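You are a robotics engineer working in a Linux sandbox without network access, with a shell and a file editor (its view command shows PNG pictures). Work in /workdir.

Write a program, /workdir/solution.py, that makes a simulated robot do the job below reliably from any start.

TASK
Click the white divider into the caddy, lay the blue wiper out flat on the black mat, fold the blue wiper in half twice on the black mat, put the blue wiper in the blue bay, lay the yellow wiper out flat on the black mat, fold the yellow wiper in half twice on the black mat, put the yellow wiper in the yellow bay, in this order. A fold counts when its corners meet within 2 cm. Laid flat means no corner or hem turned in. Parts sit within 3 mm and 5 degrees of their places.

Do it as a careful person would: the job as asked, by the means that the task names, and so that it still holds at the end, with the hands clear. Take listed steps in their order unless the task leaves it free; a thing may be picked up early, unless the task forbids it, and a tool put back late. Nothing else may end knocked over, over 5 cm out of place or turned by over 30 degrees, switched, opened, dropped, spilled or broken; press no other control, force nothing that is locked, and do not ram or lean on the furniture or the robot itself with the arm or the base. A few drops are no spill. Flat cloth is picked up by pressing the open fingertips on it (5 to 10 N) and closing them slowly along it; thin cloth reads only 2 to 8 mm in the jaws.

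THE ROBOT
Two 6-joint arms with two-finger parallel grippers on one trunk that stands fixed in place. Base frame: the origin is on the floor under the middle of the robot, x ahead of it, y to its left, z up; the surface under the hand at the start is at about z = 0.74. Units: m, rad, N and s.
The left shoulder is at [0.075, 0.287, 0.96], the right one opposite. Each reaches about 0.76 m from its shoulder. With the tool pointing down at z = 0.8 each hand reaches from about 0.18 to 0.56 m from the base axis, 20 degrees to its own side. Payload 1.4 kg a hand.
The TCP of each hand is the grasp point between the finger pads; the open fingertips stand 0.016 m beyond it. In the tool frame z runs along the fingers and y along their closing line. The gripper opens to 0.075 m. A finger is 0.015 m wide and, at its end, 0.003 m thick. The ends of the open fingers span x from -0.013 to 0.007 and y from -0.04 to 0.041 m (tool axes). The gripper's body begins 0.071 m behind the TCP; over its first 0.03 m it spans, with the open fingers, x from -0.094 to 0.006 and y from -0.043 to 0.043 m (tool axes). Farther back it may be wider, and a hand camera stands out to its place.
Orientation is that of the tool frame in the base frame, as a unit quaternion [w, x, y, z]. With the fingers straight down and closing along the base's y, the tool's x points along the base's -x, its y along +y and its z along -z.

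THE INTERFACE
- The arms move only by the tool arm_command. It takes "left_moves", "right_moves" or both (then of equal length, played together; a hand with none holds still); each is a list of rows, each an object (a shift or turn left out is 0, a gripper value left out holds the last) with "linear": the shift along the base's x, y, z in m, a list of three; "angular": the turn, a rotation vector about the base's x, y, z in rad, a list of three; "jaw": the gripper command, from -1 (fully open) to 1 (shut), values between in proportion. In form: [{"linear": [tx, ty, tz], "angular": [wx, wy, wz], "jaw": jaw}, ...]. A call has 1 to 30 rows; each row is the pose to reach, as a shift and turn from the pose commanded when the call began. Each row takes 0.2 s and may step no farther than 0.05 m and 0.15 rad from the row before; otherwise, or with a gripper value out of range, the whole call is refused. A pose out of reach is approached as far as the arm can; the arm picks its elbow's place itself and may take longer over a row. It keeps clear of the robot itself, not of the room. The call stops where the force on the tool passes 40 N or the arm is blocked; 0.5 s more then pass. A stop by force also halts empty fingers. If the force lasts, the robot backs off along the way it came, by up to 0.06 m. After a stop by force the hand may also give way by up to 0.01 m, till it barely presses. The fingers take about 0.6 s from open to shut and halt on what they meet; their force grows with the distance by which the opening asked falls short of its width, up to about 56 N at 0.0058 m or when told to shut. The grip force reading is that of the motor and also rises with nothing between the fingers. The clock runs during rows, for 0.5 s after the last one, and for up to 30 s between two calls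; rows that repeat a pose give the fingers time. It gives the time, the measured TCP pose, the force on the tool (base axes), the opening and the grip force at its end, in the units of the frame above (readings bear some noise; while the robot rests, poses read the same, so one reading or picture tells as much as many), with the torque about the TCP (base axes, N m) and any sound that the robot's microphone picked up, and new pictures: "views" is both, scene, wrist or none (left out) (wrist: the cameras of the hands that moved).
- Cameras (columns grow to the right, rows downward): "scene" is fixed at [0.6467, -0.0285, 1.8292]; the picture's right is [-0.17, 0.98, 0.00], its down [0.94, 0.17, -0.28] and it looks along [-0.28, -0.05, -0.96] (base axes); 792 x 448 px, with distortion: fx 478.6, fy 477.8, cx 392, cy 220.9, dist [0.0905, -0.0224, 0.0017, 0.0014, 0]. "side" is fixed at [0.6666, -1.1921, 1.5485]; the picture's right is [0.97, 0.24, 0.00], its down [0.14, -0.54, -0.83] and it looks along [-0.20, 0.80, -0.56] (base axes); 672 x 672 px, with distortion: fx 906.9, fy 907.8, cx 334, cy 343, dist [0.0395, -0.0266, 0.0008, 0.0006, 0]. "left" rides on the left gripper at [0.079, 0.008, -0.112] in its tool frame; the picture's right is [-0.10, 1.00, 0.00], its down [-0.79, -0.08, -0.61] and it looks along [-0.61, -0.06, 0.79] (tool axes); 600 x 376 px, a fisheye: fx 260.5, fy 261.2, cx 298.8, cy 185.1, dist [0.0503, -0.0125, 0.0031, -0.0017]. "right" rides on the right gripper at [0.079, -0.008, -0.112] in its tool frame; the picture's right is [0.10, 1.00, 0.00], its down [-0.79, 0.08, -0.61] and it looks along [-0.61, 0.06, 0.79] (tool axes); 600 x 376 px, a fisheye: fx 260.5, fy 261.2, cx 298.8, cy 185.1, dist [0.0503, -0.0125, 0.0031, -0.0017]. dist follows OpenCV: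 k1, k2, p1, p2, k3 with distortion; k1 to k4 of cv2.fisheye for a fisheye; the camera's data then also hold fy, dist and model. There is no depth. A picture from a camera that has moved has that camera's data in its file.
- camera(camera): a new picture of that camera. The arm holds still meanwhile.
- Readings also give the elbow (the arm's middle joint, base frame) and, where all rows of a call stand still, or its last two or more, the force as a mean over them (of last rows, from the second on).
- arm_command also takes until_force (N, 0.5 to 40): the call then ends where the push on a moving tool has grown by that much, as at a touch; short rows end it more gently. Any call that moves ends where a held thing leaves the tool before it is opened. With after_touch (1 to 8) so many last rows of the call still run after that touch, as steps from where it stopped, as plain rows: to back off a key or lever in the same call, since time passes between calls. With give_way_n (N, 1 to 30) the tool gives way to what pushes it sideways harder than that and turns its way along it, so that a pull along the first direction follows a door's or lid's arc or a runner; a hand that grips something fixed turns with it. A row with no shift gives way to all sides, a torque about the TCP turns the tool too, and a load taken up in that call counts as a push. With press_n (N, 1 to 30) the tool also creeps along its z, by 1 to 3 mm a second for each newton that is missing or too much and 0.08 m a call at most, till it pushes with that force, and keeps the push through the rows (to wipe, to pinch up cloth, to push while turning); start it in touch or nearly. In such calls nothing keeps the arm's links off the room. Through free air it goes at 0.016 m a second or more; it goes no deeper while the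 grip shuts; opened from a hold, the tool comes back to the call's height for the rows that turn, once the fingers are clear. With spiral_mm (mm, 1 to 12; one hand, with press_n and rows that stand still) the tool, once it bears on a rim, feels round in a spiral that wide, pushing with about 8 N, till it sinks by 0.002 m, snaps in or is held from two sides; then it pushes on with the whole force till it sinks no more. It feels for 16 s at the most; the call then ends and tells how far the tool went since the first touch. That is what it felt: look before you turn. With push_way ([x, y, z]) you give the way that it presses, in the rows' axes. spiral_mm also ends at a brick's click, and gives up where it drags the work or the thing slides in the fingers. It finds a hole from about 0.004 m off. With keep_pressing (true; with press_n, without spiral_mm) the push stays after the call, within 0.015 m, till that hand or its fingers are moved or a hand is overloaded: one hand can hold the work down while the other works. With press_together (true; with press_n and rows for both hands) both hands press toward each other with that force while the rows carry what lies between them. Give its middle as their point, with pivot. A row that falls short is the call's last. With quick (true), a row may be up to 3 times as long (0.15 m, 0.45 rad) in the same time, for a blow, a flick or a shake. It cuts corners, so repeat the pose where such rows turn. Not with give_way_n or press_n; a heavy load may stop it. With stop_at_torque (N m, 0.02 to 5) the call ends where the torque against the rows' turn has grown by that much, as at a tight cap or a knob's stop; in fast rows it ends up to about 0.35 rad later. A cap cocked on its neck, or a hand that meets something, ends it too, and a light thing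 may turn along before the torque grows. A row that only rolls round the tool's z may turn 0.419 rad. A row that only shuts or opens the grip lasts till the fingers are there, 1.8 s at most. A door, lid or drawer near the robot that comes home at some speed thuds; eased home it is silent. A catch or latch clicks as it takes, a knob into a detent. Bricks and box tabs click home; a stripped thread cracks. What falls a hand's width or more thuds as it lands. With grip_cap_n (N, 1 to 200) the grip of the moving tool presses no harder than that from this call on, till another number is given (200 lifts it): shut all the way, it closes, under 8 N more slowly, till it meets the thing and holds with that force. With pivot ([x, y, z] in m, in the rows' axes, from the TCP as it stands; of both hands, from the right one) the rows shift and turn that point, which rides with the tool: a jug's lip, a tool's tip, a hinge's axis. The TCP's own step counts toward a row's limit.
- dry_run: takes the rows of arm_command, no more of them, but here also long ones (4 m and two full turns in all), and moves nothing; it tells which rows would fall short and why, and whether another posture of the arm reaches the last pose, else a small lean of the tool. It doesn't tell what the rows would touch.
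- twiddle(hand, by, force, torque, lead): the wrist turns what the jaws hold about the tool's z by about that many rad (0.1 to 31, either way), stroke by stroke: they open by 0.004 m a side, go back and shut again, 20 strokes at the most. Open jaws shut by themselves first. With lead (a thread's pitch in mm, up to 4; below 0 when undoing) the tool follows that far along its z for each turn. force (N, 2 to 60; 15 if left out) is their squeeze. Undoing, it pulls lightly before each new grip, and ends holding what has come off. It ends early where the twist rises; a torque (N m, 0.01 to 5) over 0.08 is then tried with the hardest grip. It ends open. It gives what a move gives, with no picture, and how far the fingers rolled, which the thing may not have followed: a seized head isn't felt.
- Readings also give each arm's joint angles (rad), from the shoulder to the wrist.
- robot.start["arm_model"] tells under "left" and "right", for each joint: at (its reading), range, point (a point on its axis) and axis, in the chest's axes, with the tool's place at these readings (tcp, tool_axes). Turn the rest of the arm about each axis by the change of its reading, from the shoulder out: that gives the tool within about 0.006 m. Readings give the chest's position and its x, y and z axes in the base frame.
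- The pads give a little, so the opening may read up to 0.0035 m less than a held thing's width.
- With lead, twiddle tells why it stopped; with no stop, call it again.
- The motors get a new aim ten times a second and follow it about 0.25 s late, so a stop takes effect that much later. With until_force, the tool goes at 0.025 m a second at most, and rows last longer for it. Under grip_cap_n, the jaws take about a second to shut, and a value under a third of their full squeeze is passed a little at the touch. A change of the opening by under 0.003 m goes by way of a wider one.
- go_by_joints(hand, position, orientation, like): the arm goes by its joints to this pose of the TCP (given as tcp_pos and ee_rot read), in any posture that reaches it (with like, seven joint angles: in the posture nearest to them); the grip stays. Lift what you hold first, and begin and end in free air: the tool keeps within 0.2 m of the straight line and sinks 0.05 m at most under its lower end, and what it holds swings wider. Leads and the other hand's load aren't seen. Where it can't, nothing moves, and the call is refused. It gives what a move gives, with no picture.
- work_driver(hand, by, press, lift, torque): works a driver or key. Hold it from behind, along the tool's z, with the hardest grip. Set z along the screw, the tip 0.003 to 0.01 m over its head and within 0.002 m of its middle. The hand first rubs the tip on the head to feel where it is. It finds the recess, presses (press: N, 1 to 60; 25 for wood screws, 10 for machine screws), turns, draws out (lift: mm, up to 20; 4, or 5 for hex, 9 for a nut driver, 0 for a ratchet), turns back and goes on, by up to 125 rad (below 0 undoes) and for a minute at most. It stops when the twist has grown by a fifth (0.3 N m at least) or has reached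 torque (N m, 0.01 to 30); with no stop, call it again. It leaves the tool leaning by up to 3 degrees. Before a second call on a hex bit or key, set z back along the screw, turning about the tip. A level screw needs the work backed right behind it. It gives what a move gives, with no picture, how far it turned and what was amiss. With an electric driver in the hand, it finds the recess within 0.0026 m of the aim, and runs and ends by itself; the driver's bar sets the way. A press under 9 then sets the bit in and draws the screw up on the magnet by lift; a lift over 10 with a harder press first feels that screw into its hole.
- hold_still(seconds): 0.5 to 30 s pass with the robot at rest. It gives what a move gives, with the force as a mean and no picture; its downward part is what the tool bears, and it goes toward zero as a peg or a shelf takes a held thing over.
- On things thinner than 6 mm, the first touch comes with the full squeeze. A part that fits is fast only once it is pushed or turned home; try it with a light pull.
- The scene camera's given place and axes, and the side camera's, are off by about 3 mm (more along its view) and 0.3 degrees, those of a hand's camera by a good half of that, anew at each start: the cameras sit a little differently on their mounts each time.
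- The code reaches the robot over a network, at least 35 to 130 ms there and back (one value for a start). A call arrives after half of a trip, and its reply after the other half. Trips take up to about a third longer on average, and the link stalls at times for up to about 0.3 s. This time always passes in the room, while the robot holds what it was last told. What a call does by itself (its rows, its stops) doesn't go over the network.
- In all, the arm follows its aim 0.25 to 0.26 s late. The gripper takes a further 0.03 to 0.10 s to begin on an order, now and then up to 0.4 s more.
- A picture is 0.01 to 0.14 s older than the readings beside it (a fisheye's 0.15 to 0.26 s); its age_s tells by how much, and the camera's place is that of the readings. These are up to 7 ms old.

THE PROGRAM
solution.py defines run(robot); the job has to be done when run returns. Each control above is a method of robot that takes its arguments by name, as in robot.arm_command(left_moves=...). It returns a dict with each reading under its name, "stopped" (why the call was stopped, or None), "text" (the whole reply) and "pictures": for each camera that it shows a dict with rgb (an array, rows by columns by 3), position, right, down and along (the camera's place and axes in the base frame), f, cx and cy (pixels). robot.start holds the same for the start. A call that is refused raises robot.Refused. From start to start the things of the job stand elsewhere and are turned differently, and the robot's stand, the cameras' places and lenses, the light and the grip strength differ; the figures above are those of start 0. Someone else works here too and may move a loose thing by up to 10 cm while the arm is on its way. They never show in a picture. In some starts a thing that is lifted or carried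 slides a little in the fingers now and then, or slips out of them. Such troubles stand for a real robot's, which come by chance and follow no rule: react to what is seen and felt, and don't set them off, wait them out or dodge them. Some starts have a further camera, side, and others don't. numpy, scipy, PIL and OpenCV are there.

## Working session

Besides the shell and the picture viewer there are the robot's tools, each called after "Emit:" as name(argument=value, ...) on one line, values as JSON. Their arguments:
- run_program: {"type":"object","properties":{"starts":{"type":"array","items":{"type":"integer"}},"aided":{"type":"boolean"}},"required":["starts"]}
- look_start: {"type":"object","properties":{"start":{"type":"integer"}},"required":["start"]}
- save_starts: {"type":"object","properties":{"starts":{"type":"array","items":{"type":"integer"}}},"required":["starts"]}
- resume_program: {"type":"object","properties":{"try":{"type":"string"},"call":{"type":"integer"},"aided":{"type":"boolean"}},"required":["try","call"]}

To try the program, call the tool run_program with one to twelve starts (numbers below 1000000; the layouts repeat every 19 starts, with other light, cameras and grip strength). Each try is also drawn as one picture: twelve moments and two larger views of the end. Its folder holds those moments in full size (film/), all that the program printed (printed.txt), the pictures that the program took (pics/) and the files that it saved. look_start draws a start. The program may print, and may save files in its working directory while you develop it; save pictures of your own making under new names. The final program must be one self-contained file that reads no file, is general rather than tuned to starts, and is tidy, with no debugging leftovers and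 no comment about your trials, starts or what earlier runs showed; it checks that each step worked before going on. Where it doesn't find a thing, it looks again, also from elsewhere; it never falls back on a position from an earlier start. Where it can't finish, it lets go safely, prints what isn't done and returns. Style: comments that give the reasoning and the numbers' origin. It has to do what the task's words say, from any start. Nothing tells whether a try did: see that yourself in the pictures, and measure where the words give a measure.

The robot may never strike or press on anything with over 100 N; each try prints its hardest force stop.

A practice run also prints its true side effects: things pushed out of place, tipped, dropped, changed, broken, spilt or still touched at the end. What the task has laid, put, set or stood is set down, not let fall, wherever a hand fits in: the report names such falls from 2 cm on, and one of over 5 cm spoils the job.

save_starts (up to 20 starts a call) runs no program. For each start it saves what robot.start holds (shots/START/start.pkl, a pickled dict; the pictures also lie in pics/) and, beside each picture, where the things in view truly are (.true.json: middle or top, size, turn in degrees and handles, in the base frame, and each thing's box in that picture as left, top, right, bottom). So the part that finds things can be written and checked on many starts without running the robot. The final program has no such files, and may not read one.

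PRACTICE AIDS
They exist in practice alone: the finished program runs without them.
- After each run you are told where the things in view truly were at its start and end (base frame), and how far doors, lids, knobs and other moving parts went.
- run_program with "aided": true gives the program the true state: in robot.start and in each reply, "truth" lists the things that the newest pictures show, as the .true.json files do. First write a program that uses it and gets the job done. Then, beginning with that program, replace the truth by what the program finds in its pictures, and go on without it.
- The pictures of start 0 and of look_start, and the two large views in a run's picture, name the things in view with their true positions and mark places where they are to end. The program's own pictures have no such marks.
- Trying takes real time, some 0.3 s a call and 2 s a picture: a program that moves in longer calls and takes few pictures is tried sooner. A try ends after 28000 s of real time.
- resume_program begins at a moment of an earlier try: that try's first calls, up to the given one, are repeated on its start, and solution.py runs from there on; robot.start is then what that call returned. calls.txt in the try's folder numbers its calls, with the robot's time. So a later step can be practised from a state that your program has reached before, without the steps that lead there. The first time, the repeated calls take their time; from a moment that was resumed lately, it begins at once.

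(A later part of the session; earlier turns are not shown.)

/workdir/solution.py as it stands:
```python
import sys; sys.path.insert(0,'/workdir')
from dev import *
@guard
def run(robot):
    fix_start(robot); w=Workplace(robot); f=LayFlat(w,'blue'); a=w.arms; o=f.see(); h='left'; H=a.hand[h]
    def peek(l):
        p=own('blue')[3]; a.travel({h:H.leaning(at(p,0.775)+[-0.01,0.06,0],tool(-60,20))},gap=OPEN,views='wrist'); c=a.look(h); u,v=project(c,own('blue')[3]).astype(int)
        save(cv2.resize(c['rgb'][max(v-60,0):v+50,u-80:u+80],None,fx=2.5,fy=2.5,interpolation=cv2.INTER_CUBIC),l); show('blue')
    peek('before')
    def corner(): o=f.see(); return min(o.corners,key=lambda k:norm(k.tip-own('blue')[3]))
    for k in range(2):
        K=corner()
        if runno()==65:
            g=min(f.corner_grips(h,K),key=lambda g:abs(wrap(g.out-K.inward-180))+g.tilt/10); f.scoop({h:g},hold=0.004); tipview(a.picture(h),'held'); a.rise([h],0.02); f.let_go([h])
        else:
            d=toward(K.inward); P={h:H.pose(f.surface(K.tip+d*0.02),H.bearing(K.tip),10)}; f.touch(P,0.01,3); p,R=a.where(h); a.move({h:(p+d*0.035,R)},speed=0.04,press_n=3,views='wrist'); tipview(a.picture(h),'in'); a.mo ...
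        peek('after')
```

```bash
cd /workdir/parts && cat 70_handling.py 75_flat.py
```

```text
# ----------------------------------------------------------------------------------------------
# Handling cloth with the fingertips.
# ----------------------------------------------------------------------------------------------

PINCH = 0.04  # the least opening that gathers a ridge tall enough to hold
MARGIN = 0.014  # nearer to a hem, a closing finger slides off it
HOVER = 0.07  # from here a hand's camera sees both the cloth and enough landmarks
BITE = 0.028  # of a hem, this much makes a loop that holds, yet springs flat when let go


def lean(turn, way, angle):
    """The orientation with the wrist swung toward the heading way."""
    return Rotation.from_rotvec(toward(way + 90) * np.radians(angle)) * turn


class Scoop:
    """A grip on an edge: one finger pins the cloth, the other sweeps the edge up against it."""

    def __init__(self, pin, out, yaw, tilt, bite=BITE):
        self.pin, self.out, self.yaw, self.tilt = pin, out, yaw, tilt
        self.gap = bite + 0.012
        # Rolled by 2 degrees, the sweeping finger stands a ply lower than the other.
        self.pose = pin + toward(out) * self.gap / 2, lean(tool(yaw, tilt), out, 2)


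class Handling:
    """The moves from which a wiper's steps are made."""

    def __init__(self, work, colour):
        self.work, self.arms, self.bench, self.colour = work, work.arms, work.bench, colour
        self.hand = work.arms.hand
        self.outline = None

    def see(self):
        for cam in self.work.viewpoints("left"):
            self.outline = Outline.find(cam, self.bench, self.colour)
            if self.outline:
                return self.outline
        raise Trouble("it is nowhere to be seen")

    def on_mat(self, wish, length, width):
        """The place nearest to wish where a piece of this size lies well inside the mat."""
        places = TopView.grid(wish - 0.25, wish + 0.25, MAT_Z, 0.005).reshape(-1, 3)
        corners = places[:, None] + rectangle(np.zeros(3), length, width, 0)
        lack = np.maximum(0.02 - depth_inside(self.bench.mat_outline, corners).min(1), 0)
        return places[np.argmin(norm(places - wish, axis=1) + 5 * lack)]

    def surface(self, point):
        return at(point, self.bench.ground(point) + PLY / 2)

    def still_there(self, cam, point):
        """Whether a hand's camera shows the cloth round a point as the outline has it."""
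        view = TopView(cam, point - 0.04, point + 0.04, self.outline.view.z, 0.001)
        expected = sample(self.outline.mask.astype(np.float32), self.outline.view.cell(view.points))
        wrong = (cloth_mask(view, self.colour) != (expected > 0.5)) & view.seen
        print("TEST still", morph(wrong, cv2.MORPH_OPEN, 3).sum() / view.seen.sum())
        return morph(wrong, cv2.MORPH_OPEN, 3).sum() <= 0.2 * view.seen.sum()

    def touch(self, poses, gap, force):
        """Set the open fingertips on the cloth and press."""
        arms = self.arms
        over = {name: self.hand[name].leaning(tip + HOVER * UP, turn)
                for name, (tip, turn) in poses.items()}
        need(arms.travel(over, gap=gap, views="wrist"), "a hand could not get there")
        for name, (tip, _) in poses.items():
            need(self.still_there(arms.look(name), tip), "it has been moved")
        need(arms.move({name: [(tip + height * UP, turn) for height in (0.015, 0.002)]
                        for name, (tip, turn) in poses.items()}, speed=0.06), "a hand was blocked")
        arms.stay(poses, [None] * 4, press_n=force)

    def pinch(self, poses):
        self.touch(poses, PINCH, 7)
        self.arms.stay(poses, [PINCH * 2 / 3, PINCH / 3, 0, 0], press_n=7)
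        self.check_grip(poses)

    def scoop(self, grips, hold=0.0, force=8):
        arms, rows = self.arms, {}
        self.touch({name: grip.pose for name, grip in grips.items()},
                   {name: grip.gap for name, grip in grips.items()}, force)
        for name, grip in grips.items():
            tip, turn = arms.commanded[name]
            rows[name] = [(tip - toward(grip.out) * 0.45 * (grip.gap - gap), turn, gap)
                          for gap in (*np.linspace(grip.gap, hold, 6)[1:], hold)]
        arms.play(rows, press_n=force)
        self.check_grip(grips)

    def check_grip(self, names):
        """Shut on a ridge of cloth the jaws read 2 mm, and under 0.5 mm on nothing."""
        need(all(self.arms.gap(name) > 0.0008 for name in names), "it is not in the fingers")

    def carry(self, ways, **options):
        need(self.arms.move(ways, **options), "a hand could not go on")
        self.check_grip(ways)

    def let_go(self, names):
        self.arms.stay(names, [0.025, 0.05, 0.05])
        self.arms.rise(names, 0.05)

    def put_down(self):
        """Lower whatever a hand still holds to the bench, and free the hands."""
        arms = self.arms
        poses = {name: arms.where(name) for name in HANDS}
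        busy = [name for name in HANDS if norm(poses[name][0] - PARKED[name][0]) > 0.05]
        holding = [name for name in busy if arms.gap(name) < 0.02
                   and poses[name][0][2] > TABLE_Z + 0.03]
        if holding:
            shift = self.bench.mat[0] - 0.07 - np.mean([poses[name][0][0] for name in holding])
            arms.move({name: self.hand[name].leaning(at(poses[name][0] + [shift, 0, 0], MAT_Z + 0.015),
                                                     tool(yaw_and_tilt(poses[name][1])[0], 15))
                       for name in holding}, speed=0.1)
        if busy:
            arms.stay(busy, [0.02, 0.05, 0.05])
            arms.rise(busy, HOVER)

    def slide(self, paths, turn=0.0, gap=0.01):
        """Press lightly and push the cloth along: it clings to the pads more than to the mat."""
        ways = {}
        for name, path in paths.items():
            yaws = self.hand[name].bearing(np.mean(path, 0)) + np.linspace(-turn, turn, len(path)) / 2
            ways[name] = [self.hand[name].pose(self.surface(place), yaw, 10)
                          for place, yaw in zip(path, yaws)]
        self.touch({name: way[0] for name, way in ways.items()}, gap, 3)
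        sunk = {name: (self.arms.where(name)[0] - way[0][0]) * UP for name, way in ways.items()}
        self.arms.move({name: [(tip + sunk[name], turn) for tip, turn in way[1:]]
                        for name, way in ways.items()}, speed=0.05, press_n=3, rest=1)
        self.arms.rise(paths, HOVER)


class LayFlat(Handling):
    """Hang the wiper from the two ends of a hem, draw it out over the mat, and smooth it."""

    RELEASE = 0.028  # let go this high, a held hem has room to uncurl; the rest lies already

    def __init__(self, work, colour):
        super().__init__(work, colour)
        # Between the hands, and so far out that they can face each other clear of the trunk.
        self.place = self.on_mat(np.array([0.45, 0.0, MAT_Z]), WIPER_SIDE, WIPER_SIDE)

    def corner_grips(self, name, corner):
        """The scoops with which a hand can take a corner: over either edge, or over its tip."""
        for skew, bite, aside in ((-45, BITE, -0.016), (0, 0.036, 0), (45, BITE, 0.016)):
            out = corner.inward + 180 + skew
            pin = self.surface(corner.tip - toward(out) * bite + toward(out + 90) * aside)
            if self.bench.ground(pin + toward(out) * (bite + 0.02)) < self.bench.ground(pin):
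                continue  # the sweeping finger would catch on the mat's edge
            for yaw, least in itertools.product((wrap(out + 90), wrap(out - 90)), (10, 20, 30)):
                tilt = self.hand[name].least_tilt(pin + toward(out) * 0.02, yaw, least)
                if tilt is not None:
                    yield Scoop(pin, out, yaw, tilt, bite)

    def hem_grips(self, first, second):
        """For each hand (scoop, yaw once spread, distance from its corner along the hem), or None."""
        ends = sorted([(first, first.inward - 45), (second, second.inward + 45)],
                      key=lambda end: -end[0].tip[1])
        if ends[0][0].tip[1] - ends[1][0].tip[1] < 0.1:
            return None
        options = [[(grip, wrap(grip.yaw - hem - 90 * SIDE[name]),
                     (grip.pin - corner.tip) @ toward(hem))
                    for grip in self.corner_grips(name, corner)
                    if -1 < wrap(grip.yaw - hem) * SIDE[name] < 91]
                   for name, (corner, hem) in zip(HANDS, ends)]
        pairs = [pair for pair in itertools.product(*options)
                 if hands_apart(grip.pose for grip, _, _ in pair)]
        # Hands that face each other hold the cloth in its own plane, so it hangs without pleats.
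        best = min(pairs, key=lambda pair: sum(grip.tilt - abs(yaw) for grip, yaw, _ in pair),
                   default=None)
        return best and dict(zip(HANDS, best))

    def hang(self, held):
        grips = {name: grip for name, (grip, _, _) in held.items()}
        left, right = (grips[name].pin for name in HANDS)
        way = toward(0 if np.cross(left - right, self.outline.middle - right)[2] > 0 else 180)
        drop = WIPER_SIDE - 0.02  # what hangs below the fingertips
        end = self.place + way * (drop - WIPER_SIDE / 2)

        def path(*stations):
            return {name: [self.hand[name].leaning(
                end + toward(90 * SIDE[name]) * (WIPER_SIDE / 2 - used) - way * back + UP * height,
                tool(yaw, 10)) for back, height in stations] for name, (_, yaw, used) in held.items()}

        print("TEST hang", [(round(yaw), round(grip.tilt)) for grip, yaw, _ in held.values()])
        self.scoop(grips)
        self.carry({name: (grip.pin + 0.05 * UP, grip.pose[1]) for name, grip in grips.items()},
                   speed=0.1)
        above = (end - self.outline.middle) @ way
        self.carry(path((above, 0.15), (above, drop + 0.03), (drop + 0.04, drop + 0.025)), speed=0.1,
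                   rest=4)
        DEBUG("hung", self)
        self.carry(path((drop - 0.02, drop - 0.02), (0.03, 0.04), (0, self.RELEASE)), speed=0.08)
        self.let_go(HANDS)

    def tow(self, first, second):
        """Tow it by one corner, so that the hem trails across the mat between the hands."""
        options = []
        for (corner, other), side, name in itertools.product(((first, second), (second, first)),
                                                             (1, -1), HANDS):
            pull = heading(corner.tip - self.outline.middle)
            turn = wrap(90 * side - heading(corner.tip - other.tip))
            goal = self.place - [0.03, 0, 0] + 0.11 * toward(pull + turn)
            via = goal - 0.13 * toward(pull + turn)
            course = heading(mix(via, goal, 0.5) - corner.tip)
            for grip in self.corner_grips(name, corner):
                stations = [(grip.pin, grip.yaw), (via, grip.yaw + 0.7 * turn), (goal, grip.yaw + turn)]
                tilts = [self.hand[name].least_tilt(*station) for station in stations]
                if None not in tilts:
                    cost = (abs(wrap(course - pull)) + abs(wrap(pull + turn - course)) / 2 + grip.tilt
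                            + max(tilts) + abs(wrap(grip.out - corner.inward - 180 - SKEW(corner is first))))
                    options.append((cost, name, grip, stations))
        _, name, grip, stations = min(need(options or None, "no corner is within reach"),
                                      key=lambda option: option[0])
        self.scoop({name: grip})
        self.carry({name: [self.hand[name].pose(place + 0.02 * UP, yaw) for place, yaw in stations]},
                   speed=0.1)
        self.let_go([name])
```

```bash
cd /workdir && cat dev.py mock.py lg
```

```text
"""Development layer: loads the parts, logs to log.txt, keeps the truth."""
import glob, time, os, re, builtins, pickle, traceback
for _f in sorted(glob.glob('/workdir/parts/*.py')): exec(compile(open(_f).read(),_f,'exec'))
A=np.array
np.set_printoptions(suppress=True,linewidth=200,precision=4)
_log=None
def print(*a):
    global _log
    if _log is None: _log=open('log.txt','w')
    builtins.print(*a,file=_log,flush=True)
TRUTH={}
class Spy:
    def __init__(s,robot): s.r=robot; s.start=robot.start; s.Refused=robot.Refused; s.n=0; s.t=robot.start.get('t',0); s.keep(robot.start)
    def keep(s,r):
        for x in r.get('truth',[]): TRUTH[x['name']]=x
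    def __getattr__(s,name):
        def f(**kw):
            t0=time.time(); r=getattr(s.r,name)(**kw); s.n+=1; s.keep(r)
            if name=='arm_command':
                who='/'.join(x.name for x in traceback.extract_stack()[:-1] if x.name not in('play','g','<module>','_run_code','_run_module_as_main','run','move'))[-26:]
                o=''
                for h in HANDS:
                    if h+'_moves' in kw: o+=' | %s %s F%s gap %.1f g%.0f'%(h[0],r[h+'_tcp_pos'],r.get(h+'_mean force',r[h+'_force']),r[h+'_finger_gap']*1e3,r[h+'_grasp_force'])
                print('#%d %s t%.0f(+%.1f)'%(s.n,who,r['t'],r['t']-s.t)+o); s.t=r['t']
                for l in r['text'].split('\n'):
                    if not l.startswith(('t:','left_','right_','chest','left joints','right joints','stops so far')): print('      >>',l[:170])
            return r
        return f
_learn=Hand.learn
def learn(s,tip,turn,e,sp):
    g=s.error(tip,turn); _learn(s,tip,turn,e,sp); n=s.error(tip,turn)
    print('   look',s.name[0],np.degrees(n[:3]).round(1),(n[3:]*1e3).round(1),'change',np.degrees(n[:3]-g[:3]).round(1),((n-g)[3:]*1e3).round(1),'sd %.1f'%(np.sqrt(np.diag(sp)[3:].max())*1e3))
Hand.learn=learn
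def guard(f):
    def g(robot):
        try: f(Spy(robot))
        except Exception: print(traceback.format_exc()); builtins.print('EXC')
    return g
def seed(): return int(re.search(r'start(\d+)',os.getcwd()).group(1))
def own(name): return A(TRUTH[name+' wiper']['own_corners'])
def show(n):
    t=TRUTH.get(n+' wiper')
    if t: print('   TRUTH',n,t['own_corners'],t['lies_open'],t['top_z'])
_n=[0]
def save(im,label=''):
    im=np.ascontiguousarray(np.clip(im,0,255).astype(np.uint8)); cv2.putText(im,label,(4,im.shape[0]-6),0,0.45,(255,255,255),1)
    _n[0]+=1; cv2.imwrite('s%03d.png'%_n[0],im[:,:,::-1]); print('SNAP',_n[0],label)
def snap(c,name,label='',mid=None,r=(0.27,0.3),res=0.0016):
    m=A(TRUTH['black mat']['top'] if mid is None else mid)
    v=TopView(c,m[:2]-r,m[:2]+r,0.744,res); im=np.clip(v.rgb,0,255).astype(np.uint8)
    for i,p in enumerate(own(name)):
        q=tuple(np.round(v.cell(p)).astype(int)); cv2.circle(im,q,2,(255,0,0),-1); cv2.putText(im,str(i),q,0,0.45,(255,255,255),1)
    save(im,label); show(name)
def tipview(c,label=''): save(cv2.resize(c['rgb'][60:240,190:410],None,fx=1.5,fy=1.5,interpolation=cv2.INTER_CUBIC),label)
def true_arms(robot):
    if 'arm_model' not in robot.start: robot.start['arm_model']=pickle.load(open('/workdir/shots/%d/start.pkl'%(seed()%19),'rb'))['arm_model']
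    a=Arms(robot)
    if 'black mat' not in TRUTH: a.picture('scene')
    m=A(TRUTH['black mat']['top']); k=at(TRUTH['wiper caddy']['centre'],0.744)
    a.landmarks=lambda eye:np.vstack([edge_points(rectangle(m,.43,.4,0),False,0,0.008),edge_points(rectangle(m+[.107,-.024,-.003],.714,1.192,0),True,0,0.015)]+[edge_points(rectangle(k+[s*.095,0,0],.151,.152,0),True,1,0.005) for s in(1,-1)])
    return a,m
def d_park(a,names=HANDS):
    a.move({n:(A([0.18,0.53*SIDE[n],0.93]),tool(45*SIDE[n])) for n in names},speed=0.2,views='scene'); a.settle(names); return a.picture('scene')
def d_mask(f,name):
    v=(f[...,2]-f[...,0])/(f[...,2]+f[...,0]+20); return v>0.25 if name=='blue' else v<-0.38
def d_inward(c,name,p,r=0.03):
    v=TopView(c,p[:2]-r,p[:2]+r,p[2],0.001); d=v.points[d_mask(v.rgb,name)]-p; return heading(d[norm(d,axis=1)<r].mean(0))
def d_spot(p,diag,yaw,gap,m=0.01):
    y=toward(yaw+90); return A(p)+sum(e*(m+gap/2*abs(y@e)) for e in(toward(diag+45),toward(diag-45)))
def d_yaw(a,h,pts,cands):
    def cost(y):
        c=0
        for p,turn in pts:
            t=a.hand[h].least_tilt(p,y+turn); c+=1000 if t is None else t+0.1*abs(wrap(y+turn-a.hand[h].bearing(p)))
        return c
    return min(cands,key=cost)
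def d_line(a,h,p,q,y0,y1,n=5,t0=0,t1=0): return [a.hand[h].pose(mix(p,q,k/n),mix(y0,y1,k/n),mix(t0,t1,k/n)) for k in range(1,n+1)]
def d_pinch(a,G,gap,F=7,n=3,pics=False,hover=0.07):
    """G: hand -> (tip on the surface, yaw[, tilt])"""
    P={h:a.hand[h].pose(*g) for h,g in G.items()}
    a.move({h:a.hand[h].pose(p+hover*UP,*yaw_and_tilt(R)) for h,(p,R) in P.items()},gap=gap,rest=1,views='wrist'); a.settle(P); [a.look(h) for h in P]
    a.move({h:[(p+.015*UP,R),(p+.002*UP,R)] for h,(p,R) in P.items()},speed=0.06)
    a.stay(P,[None]*5,press_n=F,views='wrist' if pics else None)
    if pics: [tipview(a.picture(h),'press %d'%(gap*1e3)) for h in P]
    a.stay(P,list(np.linspace(gap,0,n+1)[1:]),press_n=F,views='wrist' if pics else None)
    if pics: [tipview(a.picture(h),'shut %.1f'%(a.gap(h)*1e3)) for h in P]
def must(ok):
    if not ok: raise Trouble('short')
def d_down(a,P,gap,F,hover=0.07):
    must(a.move({h:a.hand[h].pose(p+hover*UP,*yaw_and_tilt(R)) for h,(p,R) in P.items()},gap=gap,rest=1,views='wrist')); a.settle(P); [a.look(h) for h in P]
    for h in P: P[h]=a.hand[h].pose(P[h][0],*yaw_and_tilt(P[h][1]))
    must(a.move({h:[(p+.015*UP,R),(p+.002*UP,R)] for h,(p,R) in P.items()},speed=0.06))
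    a.stay(P,[None]*4,press_n=F)
def d_slide(a,G,F=3,gap=0.01):
    """G: hand -> (point, yaw, shift)"""
    P={h:a.hand[h].pose(at(g[0],0.744),g[1]) for h,g in G.items()}
    d_down(a,P,gap,F)
    a.move({h:(a.where(h)[0]+G[h][2],a.where(h)[1]) for h in G},speed=0.04,press_n=F); a.rise(G,0.07)
def d_shut(a,names,gap,F=7,shift=None,n=4):
    if shift is None: a.stay(names,[gap/2,0,0],press_n=F)
    else: a.play({h:[(a.commanded[h][0]+shift[h]*min(k/n,1),a.commanded[h][1],gap*max(1-k/n,0)) for k in range(1,n+3)] for h in names},press_n=F)
def d_fold1(a,name,yaw0,gap,mg=0.014,tilt=36,H=0.8,zend=0.008,over=0.0):
    C=own(name); C=C[np.argsort([heading(p-C.mean(0)) for p in C])] # near-right, far-right, far-left, near-left
    u=unit(at(C[1]+C[2]-C[0]-C[3],0)); v=np.cross(UP,u); mid=at(C.mean(0),0.744); P={}; sh={}; inner={}
    for h,i in(('left',2),('right',1)):
        s=SIDE[h]; yaw=heading(u)-yaw0*s; p=at(d_spot(C[i],heading(-u-s*v),yaw,gap,mg),0.744); P[h]=a.hand[h].pose(p,yaw)
        y=toward(yaw+90); y=y*np.sign(y@(-u-1.01*s*v)); sh[h]=y*gap/2; inner[h]=p+sh[h]
    d_down(a,P,gap,7); d_shut(a,HANDS,gap,shift={h:sh[h]*0.6 for h in HANDS}); print('TEST gaps',a.gap('left'),a.gap('right'))
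    W={h:[] for h in HANDS}
    for h in HANDS:
        d=(inner[h]-mid)@u; base=inner[h]-d*u+SIDE[h]*v*0.006; y,t=yaw_and_tilt(P[h][1])
        for k in range(1,9):
            th=np.pi*k/8; W[h].append(a.hand[h].pose(base+u*(d*np.cos(th)-over*k/8)+UP*(H*d*np.sin(th)+zend*k/8),y,mix(t,tilt,k/8)))
    must(a.move({h:W[h][:4] for h in W},speed=0.1,views='wrist')); [save(a.picture(h)['rgb'][:260,100:500]) for h in HANDS]
    must(a.move({h:W[h][4:] for h in W},speed=0.1,rest=1,views='both')); [tipview(a.picture(h)) for h in HANDS]; sideview(a,name)
    return u,v,{h:W[h][-1] for h in W}
def sideview(a,name,r=130):
    c=a.picture('side'); u,v=project(c,own(name).mean(0)).astype(int); save(cv2.resize(c['rgb'][max(v-r,0):v+r//2,max(u-r,0):u+r],None,fx=1.5,fy=1.5)); show(name)
def d_frame(name):
    C=own(name); C=C[np.argsort([heading(p-C.mean(0)) for p in C])]
    u=unit(at(C[1]+C[2]-C[0]-C[3],0)); return C,u,np.cross(UP,u),at(C.mean(0),0.744)
def d_laydown(a,E,way,L,name,pics=True,clear=0.02,drag=0.02,zend=0.004):
    """E: hand -> end pose on the surface"""
    def seq(*ws): return {h:[a.hand[h].pose(p-way*s+UP*z,*yaw_and_tilt(R)) for s,z in ws] for h,(p,R) in E.items()}
    must(a.move(seq((L+drag,L+clear)),speed=0.08,rest=4,views='wrist' if pics else None))
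    if pics: [save(a.picture(h)['rgb'][:260,150:450]) for h in E]; sideview(a,name)
    must(a.move(seq((L+drag-0.02,L-0.01),(drag,0.012),(0,zend)),speed=0.07,views='wrist' if pics else None))
    if pics: [save(a.picture(h)['rgb'][:260,100:500]) for h in E]; show(name)
def spread(name,l=''):
    C=own(name); print('TEST',l,'spread %.0f'%(max(norm((p-q)[:2]) for p in C for q in C)*1e3),((C-C[0])*1e3).round().astype(int).tolist(),'top',TRUTH[name+' wiper']['top_z'])
def d_fold2(a,name,back=0.07,gap=0.07,F=8,hold=0.008,way=-1,zend=0.006,h='right',tilt=0,roll=0,drag=0.02):
    C=own(name); C=C[np.argsort(C[:,1])]; r,l=C[:2].mean(0),C[2:].mean(0); v=unit(at(l-r,0)); u=np.cross(v,UP); C=own(name)
    sg=np.sign(((l+r)/2-A(TRUTH[name+' wiper']['centre']))@u)
    p=at((l+r)/2-sg*u*back,0.746); P={h:a.hand[h].pose(p,heading(u),tilt)}
    d_down(a,P,gap,F); a.stay(P,[gap*2/3,gap/3,hold,hold],press_n=F,views='wrist'); save(a.picture(h)['rgb'][:260,150:450],'%g %g %.1f'%(back,F,a.gap(h)*1e3))
    print('TEST',back,gap,F,'gap',a.gap(h),a.reply[h+'_grasp_force'],'moved',((own(name)-C)@v*1e3).round())
    L=0.1425-gap/2+0.005; a.rise(P,L+0.025,speed=0.08)
    e=p+way*v*0.05; d_laydown(a,{h:(e,P[h][1])},way*v,L,name,clear=0.025,zend=zend,drag=drag); spread(name,'laid')
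    return e,u,v,P[h][1]
def d_strip(name):
    """centre, unit along the strip, unit from crease to hems"""
    C=own(name); j=1+np.argmin(norm(C[1:]-C[0],axis=1)); p=(C[0]+C[j])/2; q=(C.sum(0)-C[0]-C[j])/2
    v=unit(at(p-q,0)); u=np.cross(v,UP); u=u*np.sign(((p+q)/2-A(TRUTH[name+' wiper']['centre']))@u)
    return at((p+q)/2-u*0.07,0.746),v,u
def pairs(name,l=''):
    C=own(name); j=1+np.argmin(norm(C[1:]-C[0],axis=1)); k=[i for i in(1,2,3) if i!=j]; print('TEST',l,'pairs',((C[0]-C[j])*1e3).round(),((C[k[0]]-C[k[1]])*1e3).round(),'top',TRUTH[name+' wiper']['top_z'])
def d_turn(a,name,to,ang,F=3):
    c,v,u=d_strip(name); v=v*np.sign(v[1]); R=lambda k:Rotation.from_euler('z',ang*k,degrees=True)
    pos=lambda h,k: mix(c,at(to,0.746),k)+R(k).apply(SIDE[h]*v*0.115)
    yaw={h:a.hand[h].bearing(pos(h,0.5))-ang/2 for h in HANDS}
    P={h:a.hand[h].pose(pos(h,0),yaw[h],10) for h in HANDS}; d_down(a,P,0.03,F)
    dz={h:a.where(h)[0][2]-0.746 for h in HANDS}
    a.move({h:[a.hand[h].pose(pos(h,k)+dz[h]*UP,yaw[h]+ang*k,10) for k in np.arange(1,7)/6] for h in HANDS},speed=0.06,press_n=F); a.rise(HANDS,0.07)
def d_fold2b(a,name,gap=0.05,hold=0.007,F=8,mg=0.014,tilt=26,way=-1,taut=0.004,zend=0.006,drag=0.02):
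    c,v,u=d_strip(name); u=u*np.sign(u[1]); v=v*np.sign(v[0]); C=own(name)
    def see(l): save(np.hstack([a.picture(h)['rgb'][5:235,225:375]*1.5 for h in HANDS]),l); print('TEST',l,a.gap('left'),a.gap('right'),a.reply['left_grasp_force'],a.reply['right_grasp_force'],own(name)[:,2],((own(name)-C)@v*1e3).round())
    P={h:a.hand[h].pose(c+SIDE[h]*u*(0.07-mg),heading(-SIDE[h]*u),tilt) for h in HANDS}
    d_down(a,P,gap,F); a.stay(HANDS,[gap*0.7,0.02],press_n=F,views='wrist'); see('20'); a.stay(HANDS,[hold,hold],press_n=F,views='wrist'); see('shut')
    L=0.1425-gap/2+0.005
    def go(z,d=0,dy=0): return {h:(p+UP*z+d*v+SIDE[h]*u*dy,R) for h,(p,R) in P.items()}
    a.move({h:[go(0.02)[h],go(L+0.025,0,taut)[h]] for h in HANDS},speed=0.08,rest=3,views='wrist'); see('up')
    d_laydown(a,go(0,way*0.05,taut),way*v,L,name,pics=False,clear=0.025,zend=zend,drag=drag); sideview(a,name); spread(name,'laid')
    return go(zend,way*0.05,taut),way*v
def d_lay2(a,E,way,L,roll=0,drag=0.02,zend=0.006,clear=0.03,zdrag=0.014):
    ax=np.cross(UP,way)
    def seq(*ws): return {h:[(p-way*s+UP*z,Rotation.from_rotvec(ax*np.radians(r))*R) for s,z,r in ws] for h,(p,R) in E.items()}
    must(a.move(seq((L+drag,L+clear,0)),speed=0.1,rest=4,views='wrist')); print('TEST hang',own('blue')[:,2])
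    must(a.move(seq((L+drag-0.02,L-0.01,roll*0.2),(drag,zdrag,roll),(0,zend,roll)),speed=0.07,views='wrist'))
def d_foldE(a,name,gap=0.04,hold=0.004,F=12,mg=0.016,me=0.014,tilt=22,taut=0.002,roll=0,x0=0.36):
    c,v,u=d_strip(name); u=u*np.sign(u[1]); v=v*np.sign(v[0]); C=own(name); held=np.argsort(C@v)[:2]; free=np.argsort(C@v)[2:]
    def see(l,w=100): save(np.hstack([a.picture(h)['rgb'][40:250,300-w:300+w]*1.4 for h in HANDS]),l); print('TEST',l,a.gap('left'),a.gap('right'),a.reply['left_grasp_force'],a.reply['right_grasp_force'],own(name).tolist())
    p0=c-v*(0.14-me-gap/2)
    P={h:a.hand[h].pose(p0+SIDE[h]*u*(0.07-mg),heading(-SIDE[h]*u),tilt) for h in HANDS}
    d_down(a,P,gap,F); a.stay(HANDS,[gap*0.7,gap*0.35,hold,hold],press_n=F,views='wrist'); see('shut')
    L=0.285-me-gap
    def go(*ws): return {h:[(p+UP*z+(x-p0[0])*v+SIDE[h]*u*taut,Rotation.from_rotvec(u*np.radians(r))*R) for x,z,r in ws] for h,(p,R) in P.items()}
    must(a.move(go((p0[0],0.02,0),(x0+0.04,L*0.7,0),(x0-0.03,L+0.035,0)),speed=0.1,rest=4,views='wrist')); see('hang')
    must(a.move(go((x0-0.02,L,0),(x0+0.14,L-0.125,0)),speed=0.07,rest=2,views='wrist')); see('half',200,['right'])
    e=own(name)[free].mean(0); xe=p0[0]+(e-p0)@v+me+gap; du=(e-p0)@u+0.07; print('TEST xe',xe,du)
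    P={h:(p+du*u,R) for h,(p,R) in P.items()}
    must(a.move(go((xe+0.04,L-0.145,roll/2),(xe+0.005,0.04,roll),(xe-0.004,0.025,roll)),speed=0.06,rest=2,views='wrist')); see('over',200)
    must(a.move(go((xe,0.008,roll)),speed=0.04,rest=2,views='wrist')); see('down',200)
    a.stay(HANDS,[0.015,0.03,0.04,0.05],views='wrist'); see('open',200)
    a.rise(HANDS,0.06,speed=0.06,views='wrist'); see('off',200); spread(name,'free')
def runno(): return int(re.search(r'(\d+)_start',os.getcwd()).group(1))
def d_foldA(a,name,gap=0.072,hold=0.004,holdc=0.003,F=12,mg=0.024,tilt=28,taut=0.0,off=0.0,sg=1,n=3,x0=0.41,free=True):
    c,v,u=d_strip(name); u=u*np.sign(u[1]); v=v*np.sign(v[0]); C=own(name)
    def see(l,w=70): save(np.hstack([a.picture(h)['rgb'][5:235,300-w:300+w]*1.4 for h in HANDS]),l); print('TEST',l,a.gap('left'),a.gap('right'),a.reply['left_grasp_force'],a.reply['right_grasp_force'],own(name)[:,2],((own(name)-C)@v*1e3).round(),((own(name)-C)@u*1e3).round())
    P={h:a.hand[h].pose(c+v*off+SIDE[h]*u*(0.07-mg),heading(-SIDE[h]*u),tilt) for h in HANDS}
    d_down(a,P,gap,F); a.stay(HANDS,list(np.linspace(gap,0.02,n+1)[1:]),press_n=F,views='wrist'); see('20')
    a.play({h:[(*a.commanded[h],g)]*2 for h,g in(('left',holdc),('right',hold))},press_n=F,views='wrist'); see('shut')
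    def go(*ws): return {h:[(p+UP*z+(x-c[0])*v+SIDE[h]*u*taut,R) for x,z in ws] for h,(p,R) in P.items()}
    for k in range(2):
        if a.move(go((c[0],0.03),(c[0],0.15),(x0-sg*0.09,0.155)),speed=0.08,rest=4,views='wrist'): break
    see('hang')
    a.move(go((x0-sg*0.09,0.135),(x0+sg*0.08,0.012),(x0+sg*0.09,0.006)),speed=0.07,views='wrist'); spread(name,'laid'); save(a.picture('right')['rgb'][60:260,60:540]*1.3)
    if not free: return
    a.move({h:(a.where(h)[0]+0.006*UP,a.where(h)[1]) for h in HANDS},gap=0.03,rest=2)
    a.move({h:(a.where(h)[0]+0.05*UP+0.02*sg*v+SIDE[h]*u*0.03,a.where(h)[1]) for h in HANDS},speed=0.06,rest=2,views='wrist'); spread(name,'free'); save(a.picture('right')['rgb'][40:240,100:500]*1.3)
def d_plough(a,h,pin,out,gap,F=14,roll=2,hold=0.002,n=5,share=0.9,yaw=None,more=0,tilt=0):
    """pin: where the pinning finger stands; out: heading to the other finger"""
    o=toward(out); b=a.hand[h].bearing(pin)
    if yaw is None: yaw=min((out+90,out-90),key=lambda y:abs(wrap(y-b)))
    p=at(pin,0.745)+o*gap/2+(toward(yaw)*0.007+UP*0.003)*(tilt>5); R=Rotation.from_rotvec(np.cross(UP,o)*np.radians(roll))*tool(yaw,tilt)
    must(a.move({h:(p+0.07*UP,R)},gap=gap,rest=1,views='wrist')); a.settle([h]); a.look(h)
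    must(a.move({h:[(p+.015*UP,R),(p+.002*UP,R)]},speed=0.06)); a.stay([h],[None]*4,press_n=F)
    q,S=a.commanded[h]
    a.play({h:[(q-share*o*(gap-g)/2,lean(S,out,more*(1-g/gap)**2),g) for g in list(np.linspace(gap,hold,n+1)[1:])+[hold]]},press_n=F,views='wrist'); tipview(a.picture(h),'shut %.1f %.0f'%(a.gap(h)*1e3,a.reply[h+'_grasp_force']))
    return yaw
def lean(R,to,deg): return Rotation.from_rotvec(np.cross(UP,toward(to))*np.radians(deg))*R  # the wrist goes toward the heading
def d_held(a,h,name,l=''):
    C=own(name); p=a.where(h)[0]; i=np.sort(np.argsort(norm(C-p,axis=1))[:2]); print('TEST',l,h,'gap %.1f f %.0f'%(a.gap(h)*1e3,a.reply[h+'_grasp_force']),i,((C[i]-p)*1e3).round().tolist())
def d_foldC(a,name,lw=180,bite=0.024,out=0.014,mg=0.015,xfree=0.53,zrel=0.018,tl=45,t2=(30,18),flip=0,hold=0.002,over=0.012,F=14):
    c,v,u=d_strip(name); u=u*np.sign(u[1]); v=v*np.sign(v[0]); C=own(name); held=np.argsort(C@v)[:2]; free=np.argsort(C@v)[2:]; gap=bite+out; H=heading(v); K=at(C[held].mean(0),0.745)
    def see(l,w=100,hs=HANDS): save(np.hstack([a.picture(h)['rgb'][30:260,300-w:300+w]*1.4 for h in hs]),l); print('TEST',l,a.gap('left'),a.gap('right'),a.reply['left_grasp_force'],a.reply['right_grasp_force'],own(name).tolist())
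    K2=K; pr=K+v*bite+u*0.016; yr=d_plough(a,'right',pr,H+180,gap,hold=hold,F=F)
    a.move({'right':(pr+0.003*UP,lean(tool(yr),H-90,t2[1]))},views='wrist'); pairs(name,'right'); d_held(a,'right',name)
    pl=K+v*bite+u*(0.14-mg); yl=d_plough(a,'left',pl,H+180,gap,hold=0.001,F=8,tilt=tl); pairs(name,'left')
    P={'left':(pl,lean(tool(yl),H+90,t2[0])),'right':(pr,lean(tool(yr),H-90,t2[1]))}
    def go(*ws): return {h:[(p+UP*z+(x-pr[0])*v,lean(R,180,t)) for x,z,t in ws] for h,(p,R) in P.items()}
    L=0.285-bite; xc=xfree-0.1425; r=0.1425-bite
    must(a.move(go((pr[0],0.02,0),(0.36,0.36+L+0.07-xfree,10),(xc,r+0.015,0)),speed=0.07,rest=2,views='wrist')); a.settle(HANDS); [a.look(h) for h in HANDS]; see('half',200,['right'])
    e=own(name)[free].mean(0); xe=pr[0]+(e-pr)@v-bite+over; du=(e-K2)@u; print('TEST xe',xe,du)
    P={h:(p+du*u,R) for h,(p,R) in P.items()}
    must(a.move(go((xe-0.01,0.04,flip),(xe,zrel,flip)),speed=0.06,rest=2,views='wrist')); see('down',150,['right'])
    o={'left':v if lw==180 else u,'right':v}
    a.play({h:[(a.commanded[h][0]+o[h]*g/2,a.commanded[h][1],g) for g in(0.015,0.03,0.045,0.045)] for h in HANDS},views='wrist'); tipview(a.picture('right'),'open')
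    a.move({h:(a.where(h)[0]+0.06*UP+0.03*SIDE[h]*u,a.where(h)[1]) for h in HANDS},speed=0.06,views='wrist'); tipview(a.picture('right'),'off'); spread(name,'free'); d_park(a); sideview(a,name)
def tdiv(l=''):
    D=TRUTH['white divider']; K=TRUTH['wiper caddy']; print('TEST',l,'div-caddy',((A(D['centre'])-K['centre'])*1e3).round(),D['yaw'],D['tilt'],D['foot_top_z'],'caddy',K['centre'],K['yaw'])
def fix_start(robot):
    if 'arm_model' not in robot.start: robot.start['arm_model']=pickle.load(open('/workdir/shots/%d/start.pkl'%(seed()%19),'rb'))['arm_model']
def keep(c,label):
    _n[0]+=1; pickle.dump((dict(c,rgb=np.clip(c['rgb'],0,255).astype(np.uint8)),dict(TRUTH)),open('k%03d_%s.pkl'%(_n[0],label),'wb'))
def sideat(a,p,r=110,k=1.5,l=''):
    c=a.picture('side'); u,v=project(c,p).astype(int); save(cv2.resize(c['rgb'][max(v-r,0):v+r*3//4,max(u-r,0):u+r],None,fx=k,fy=k),l)
def d_tow(a,name,bay,pin,yaw,zc=0.812,tilt=0):
    h='right'; W=[(at(pin,0.76),tool(yaw,tilt))]; tail=pin-toward(yaw-90)*0.08; p=pin.copy(); stage=at(bay,0)+[0,0.17,0]
    while p[1]>bay[1]+0.13:
        p=p+unit([np.clip((bay[0]-p[0])*12,-1,1),-1,0])*0.02; d=unit(at(p-tail,0)); tail=p-d*0.08
        W.append((at(p,np.interp(p[1]-bay[1],[0.13,0.2],[zc,0.76])),tool(wrap(heading(d)+90),tilt)))
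    for k in range(2):
        if a.move({h:W},speed=0.07,views='wrist'): break
    spread(name,'at wall'); sideat(a,p)
    R=tool(0,tilt); a.move({h:(at(bay,zc)+[0,0.03,0],R)},speed=0.06,views='wrist'); a.look(h); spread(name,'over'); sideat(a,bay+[0,0.05,0])
    a.move({h:[(at(bay,0.78)+[0,-0.03,0],R),(at(bay,0.757)+[0,-0.055,0],R)]},speed=0.05,views='wrist'); spread(name,'down'); sideat(a,bay)
    a.play({h:[(a.commanded[h][0],a.commanded[h][1],g) for g in(0.02,0.03,0.04,0.04)]}); spread(name,'open')
    a.rise([h],0.08,speed=0.06,views='wrist'); spread(name,'free'); save(a.picture(h)['rgb'][:260,100:500]); sideat(a,bay); show(name)
def DEBUG(what,s,*a):
    if what in HOOK: HOOK[what](s,*a)
HOOK={}
_see=Handling.see
def see(s):
    o=_see(s); v=o.view; im=np.clip(v.rgb,0,255).astype(np.uint8); I=lambda p:tuple(np.round(v.cell(p)).astype(int))
    if s.colour+' wiper' in TRUTH:
        e=s.bench.mat-TRUTH['black mat']['top']
        for i,p in enumerate(own(s.colour)+e): cv2.circle(im,I(p),3,(255,0,0),-1); cv2.putText(im,str(i),I(p),0,0.7,(255,255,255),2)
    H=o.hems()
    if H: cv2.line(im,I(H[0][1].tip),I(H[0][2].tip),(0,255,0),1)
    x,y=I(s.bench.mat+[0,0.15*(o.middle[1]>s.bench.mat[1]+0.2),0]); t=TRUTH.get(s.colour+' wiper',{})
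    save(cv2.resize(im[max(y-260,0):y+260,x-230:x+290],(300,300),interpolation=cv2.INTER_AREA),'%.2f/%s d%.1f'%(o.share,t.get('lies_open'),H[0][0] if H else 99)); show(s.colour)
    return o
Handling.see=see
HSKEW=lambda: 0 if seed()%4<2 else 90
SKEW=lambda first: 0 if seed()%4<2 else (45 if first else -45)
"""Offline smoke test: python3 mock.py [case index] [start number]; the world never changes."""
import sys,os,pickle,importlib.util,numpy as np,cv2,glob
from scipy.spatial.transform import Rotation as Ro
sys.path.insert(0,'/workdir'); import dev; from dev import *; from builtins import print
k=int(sys.argv[1]) if len(sys.argv)>1 else 0
s,c,T,b=pickle.load(open('/workdir/tmp/cases.pkl','rb'))[k]; s=int(s)
nxt=max(int(os.path.basename(d)[:3]) for d in glob.glob('/workdir/runs/[0-9]*'))+1
d='/workdir/tmp/%03d_start%d'%(nxt,s); os.system('rm -rf /workdir/tmp/*_start*'); os.makedirs(d); os.chdir(d)
st=pickle.load(open('/workdir/shots/%d/start.pkl'%(s%19),'rb'))
if len(sys.argv)>2: # draw a blue rectangle: x,y,length,width,angle
    x,y,l,w,an=map(float,sys.argv[2].split(',')); im=c['rgb'].copy(); im[morph(d_mask(im,'blue'),cv2.MORPH_DILATE,2)&(np.arange(im.shape[1])>400)]=(140,170,150)
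    R=rectangle(A([x,y,.745]),l,w,an); cv2.fillConvexPoly(im,(project(c,R)*16).astype(np.int32),(50,100,170),shift=4); c=dict(c,rgb=im); T['blue wiper']['own_corners']=R.tolist()
class Mock:
    Refused=RuntimeError
    def __init__(m): m.start=dict(st,truth=list(T.values())); m.r=dict(st); m.n=0
    def pic(m,n):
        if n not in HANDS: return dict(c) if n=='scene' else dict(st['pictures'].get(n,c))
        def pose(r): w,x,y,z=r[n+'_ee_rot']; return A(r[n+'_tcp_pos']),Ro.from_quat([x,y,z,w])
        c0=st['pictures'][n]; (p0,R0),(p,R)=pose(st),pose(m.r); D=R*R0.inv(); o=dict(c0,position=p+D.apply(c0['position']-p0),**{a:D.apply(c0[a]) for a in('right','down','along')})
        v,u=np.mgrid[:376,:600]; x=(u-o['cx'])/o['f']; y=(v-o['cy'])/o['fy']; r=np.hypot(x,y)+1e-9; t=np.linspace(0,1.5,99); K=o['dist']; th=np.interp(r,t*(1+K[0]*t**2+K[1]*t**4+K[2]*t**6+K[3]*t**8),t)
        ray=(np.sin(th)*x/r)[...,None]*o['right']+(np.sin(th)*y/r)[...,None]*o['down']+np.cos(th)[...,None]*o['along']
        o['rgb']=sample(c['rgb'],project(c,o['position']+ray*((0.743-o['position'][2])/np.minimum(ray[...,2],-0.05))[...,None])); return o
    def out(m,P): m.n+=1; assert m.n<int(os.environ.get('N',70)),'ENOUGH'; return dict(m.r,pictures={n:m.pic(n) for n in P},stopped=None,text='',truth=list(T.values()))
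    def camera(m,camera): return m.out([camera])
    def arm_command(m,views=None,**kw):
        H=[h for h in HANDS if h+'_moves' in kw]; assert len({len(kw[h+'_moves']) for h in H})==1
        for h in H:
            M=kw[h+'_moves']; assert len(M)<=30; l=np.zeros(3); Q=Ro.identity()
            for r in M:
                S=Ro.from_rotvec(r['angular']); assert norm(r['linear']-l)<=0.05 and (S*Q.inv()).magnitude()<=0.15,'step'; l=A(r['linear']); Q=S
                if 'jaw' in r: m.r[h+'_finger_gap']=max((1-r['jaw'])*0.0375,0.002); m.r[h+'_grasp_force']=10*(r['jaw']>0.7)
            w,x,y,z=m.r[h+'_ee_rot']; x,y,z,w=(Q*Ro.from_quat([x,y,z,w])).as_quat(); m.r[h+'_ee_rot']=[w,x,y,z]; m.r[h+'_tcp_pos']=(m.r[h+'_tcp_pos']+l).round(4).tolist()
        return m.out((H if views in('wrist','both') else [])+(['scene'] if views in('scene','both') else []))
sp=importlib.util.spec_from_file_location('sol','/workdir/solution.py'); mod=importlib.util.module_from_spec(sp); sp.loader.exec_module(mod); t0=time.time(); mod.run(Mock())
os.system("grep -E 'TEST|Error|line ' log.txt | grep -v still | cut -c1-150 | tail -%s"%os.environ.get('T',8)); print('mock done %.0fs'%(time.time()-t0))
#!/bin/bash
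# lg run [height] : sheet + short log
cd /workdir; date +%T; python3 sn.py 1950 ${2:-260} "runs/$1*/s*.png"; cat runs/$1*/log.txt | grep -E "${3:-TRUTH|>>|Trouble|Error|TEST|line }" | cut -c1-170 | head -${4:-40}; for d in runs/$1*; do tail -1 $d/calls.txt; done
```

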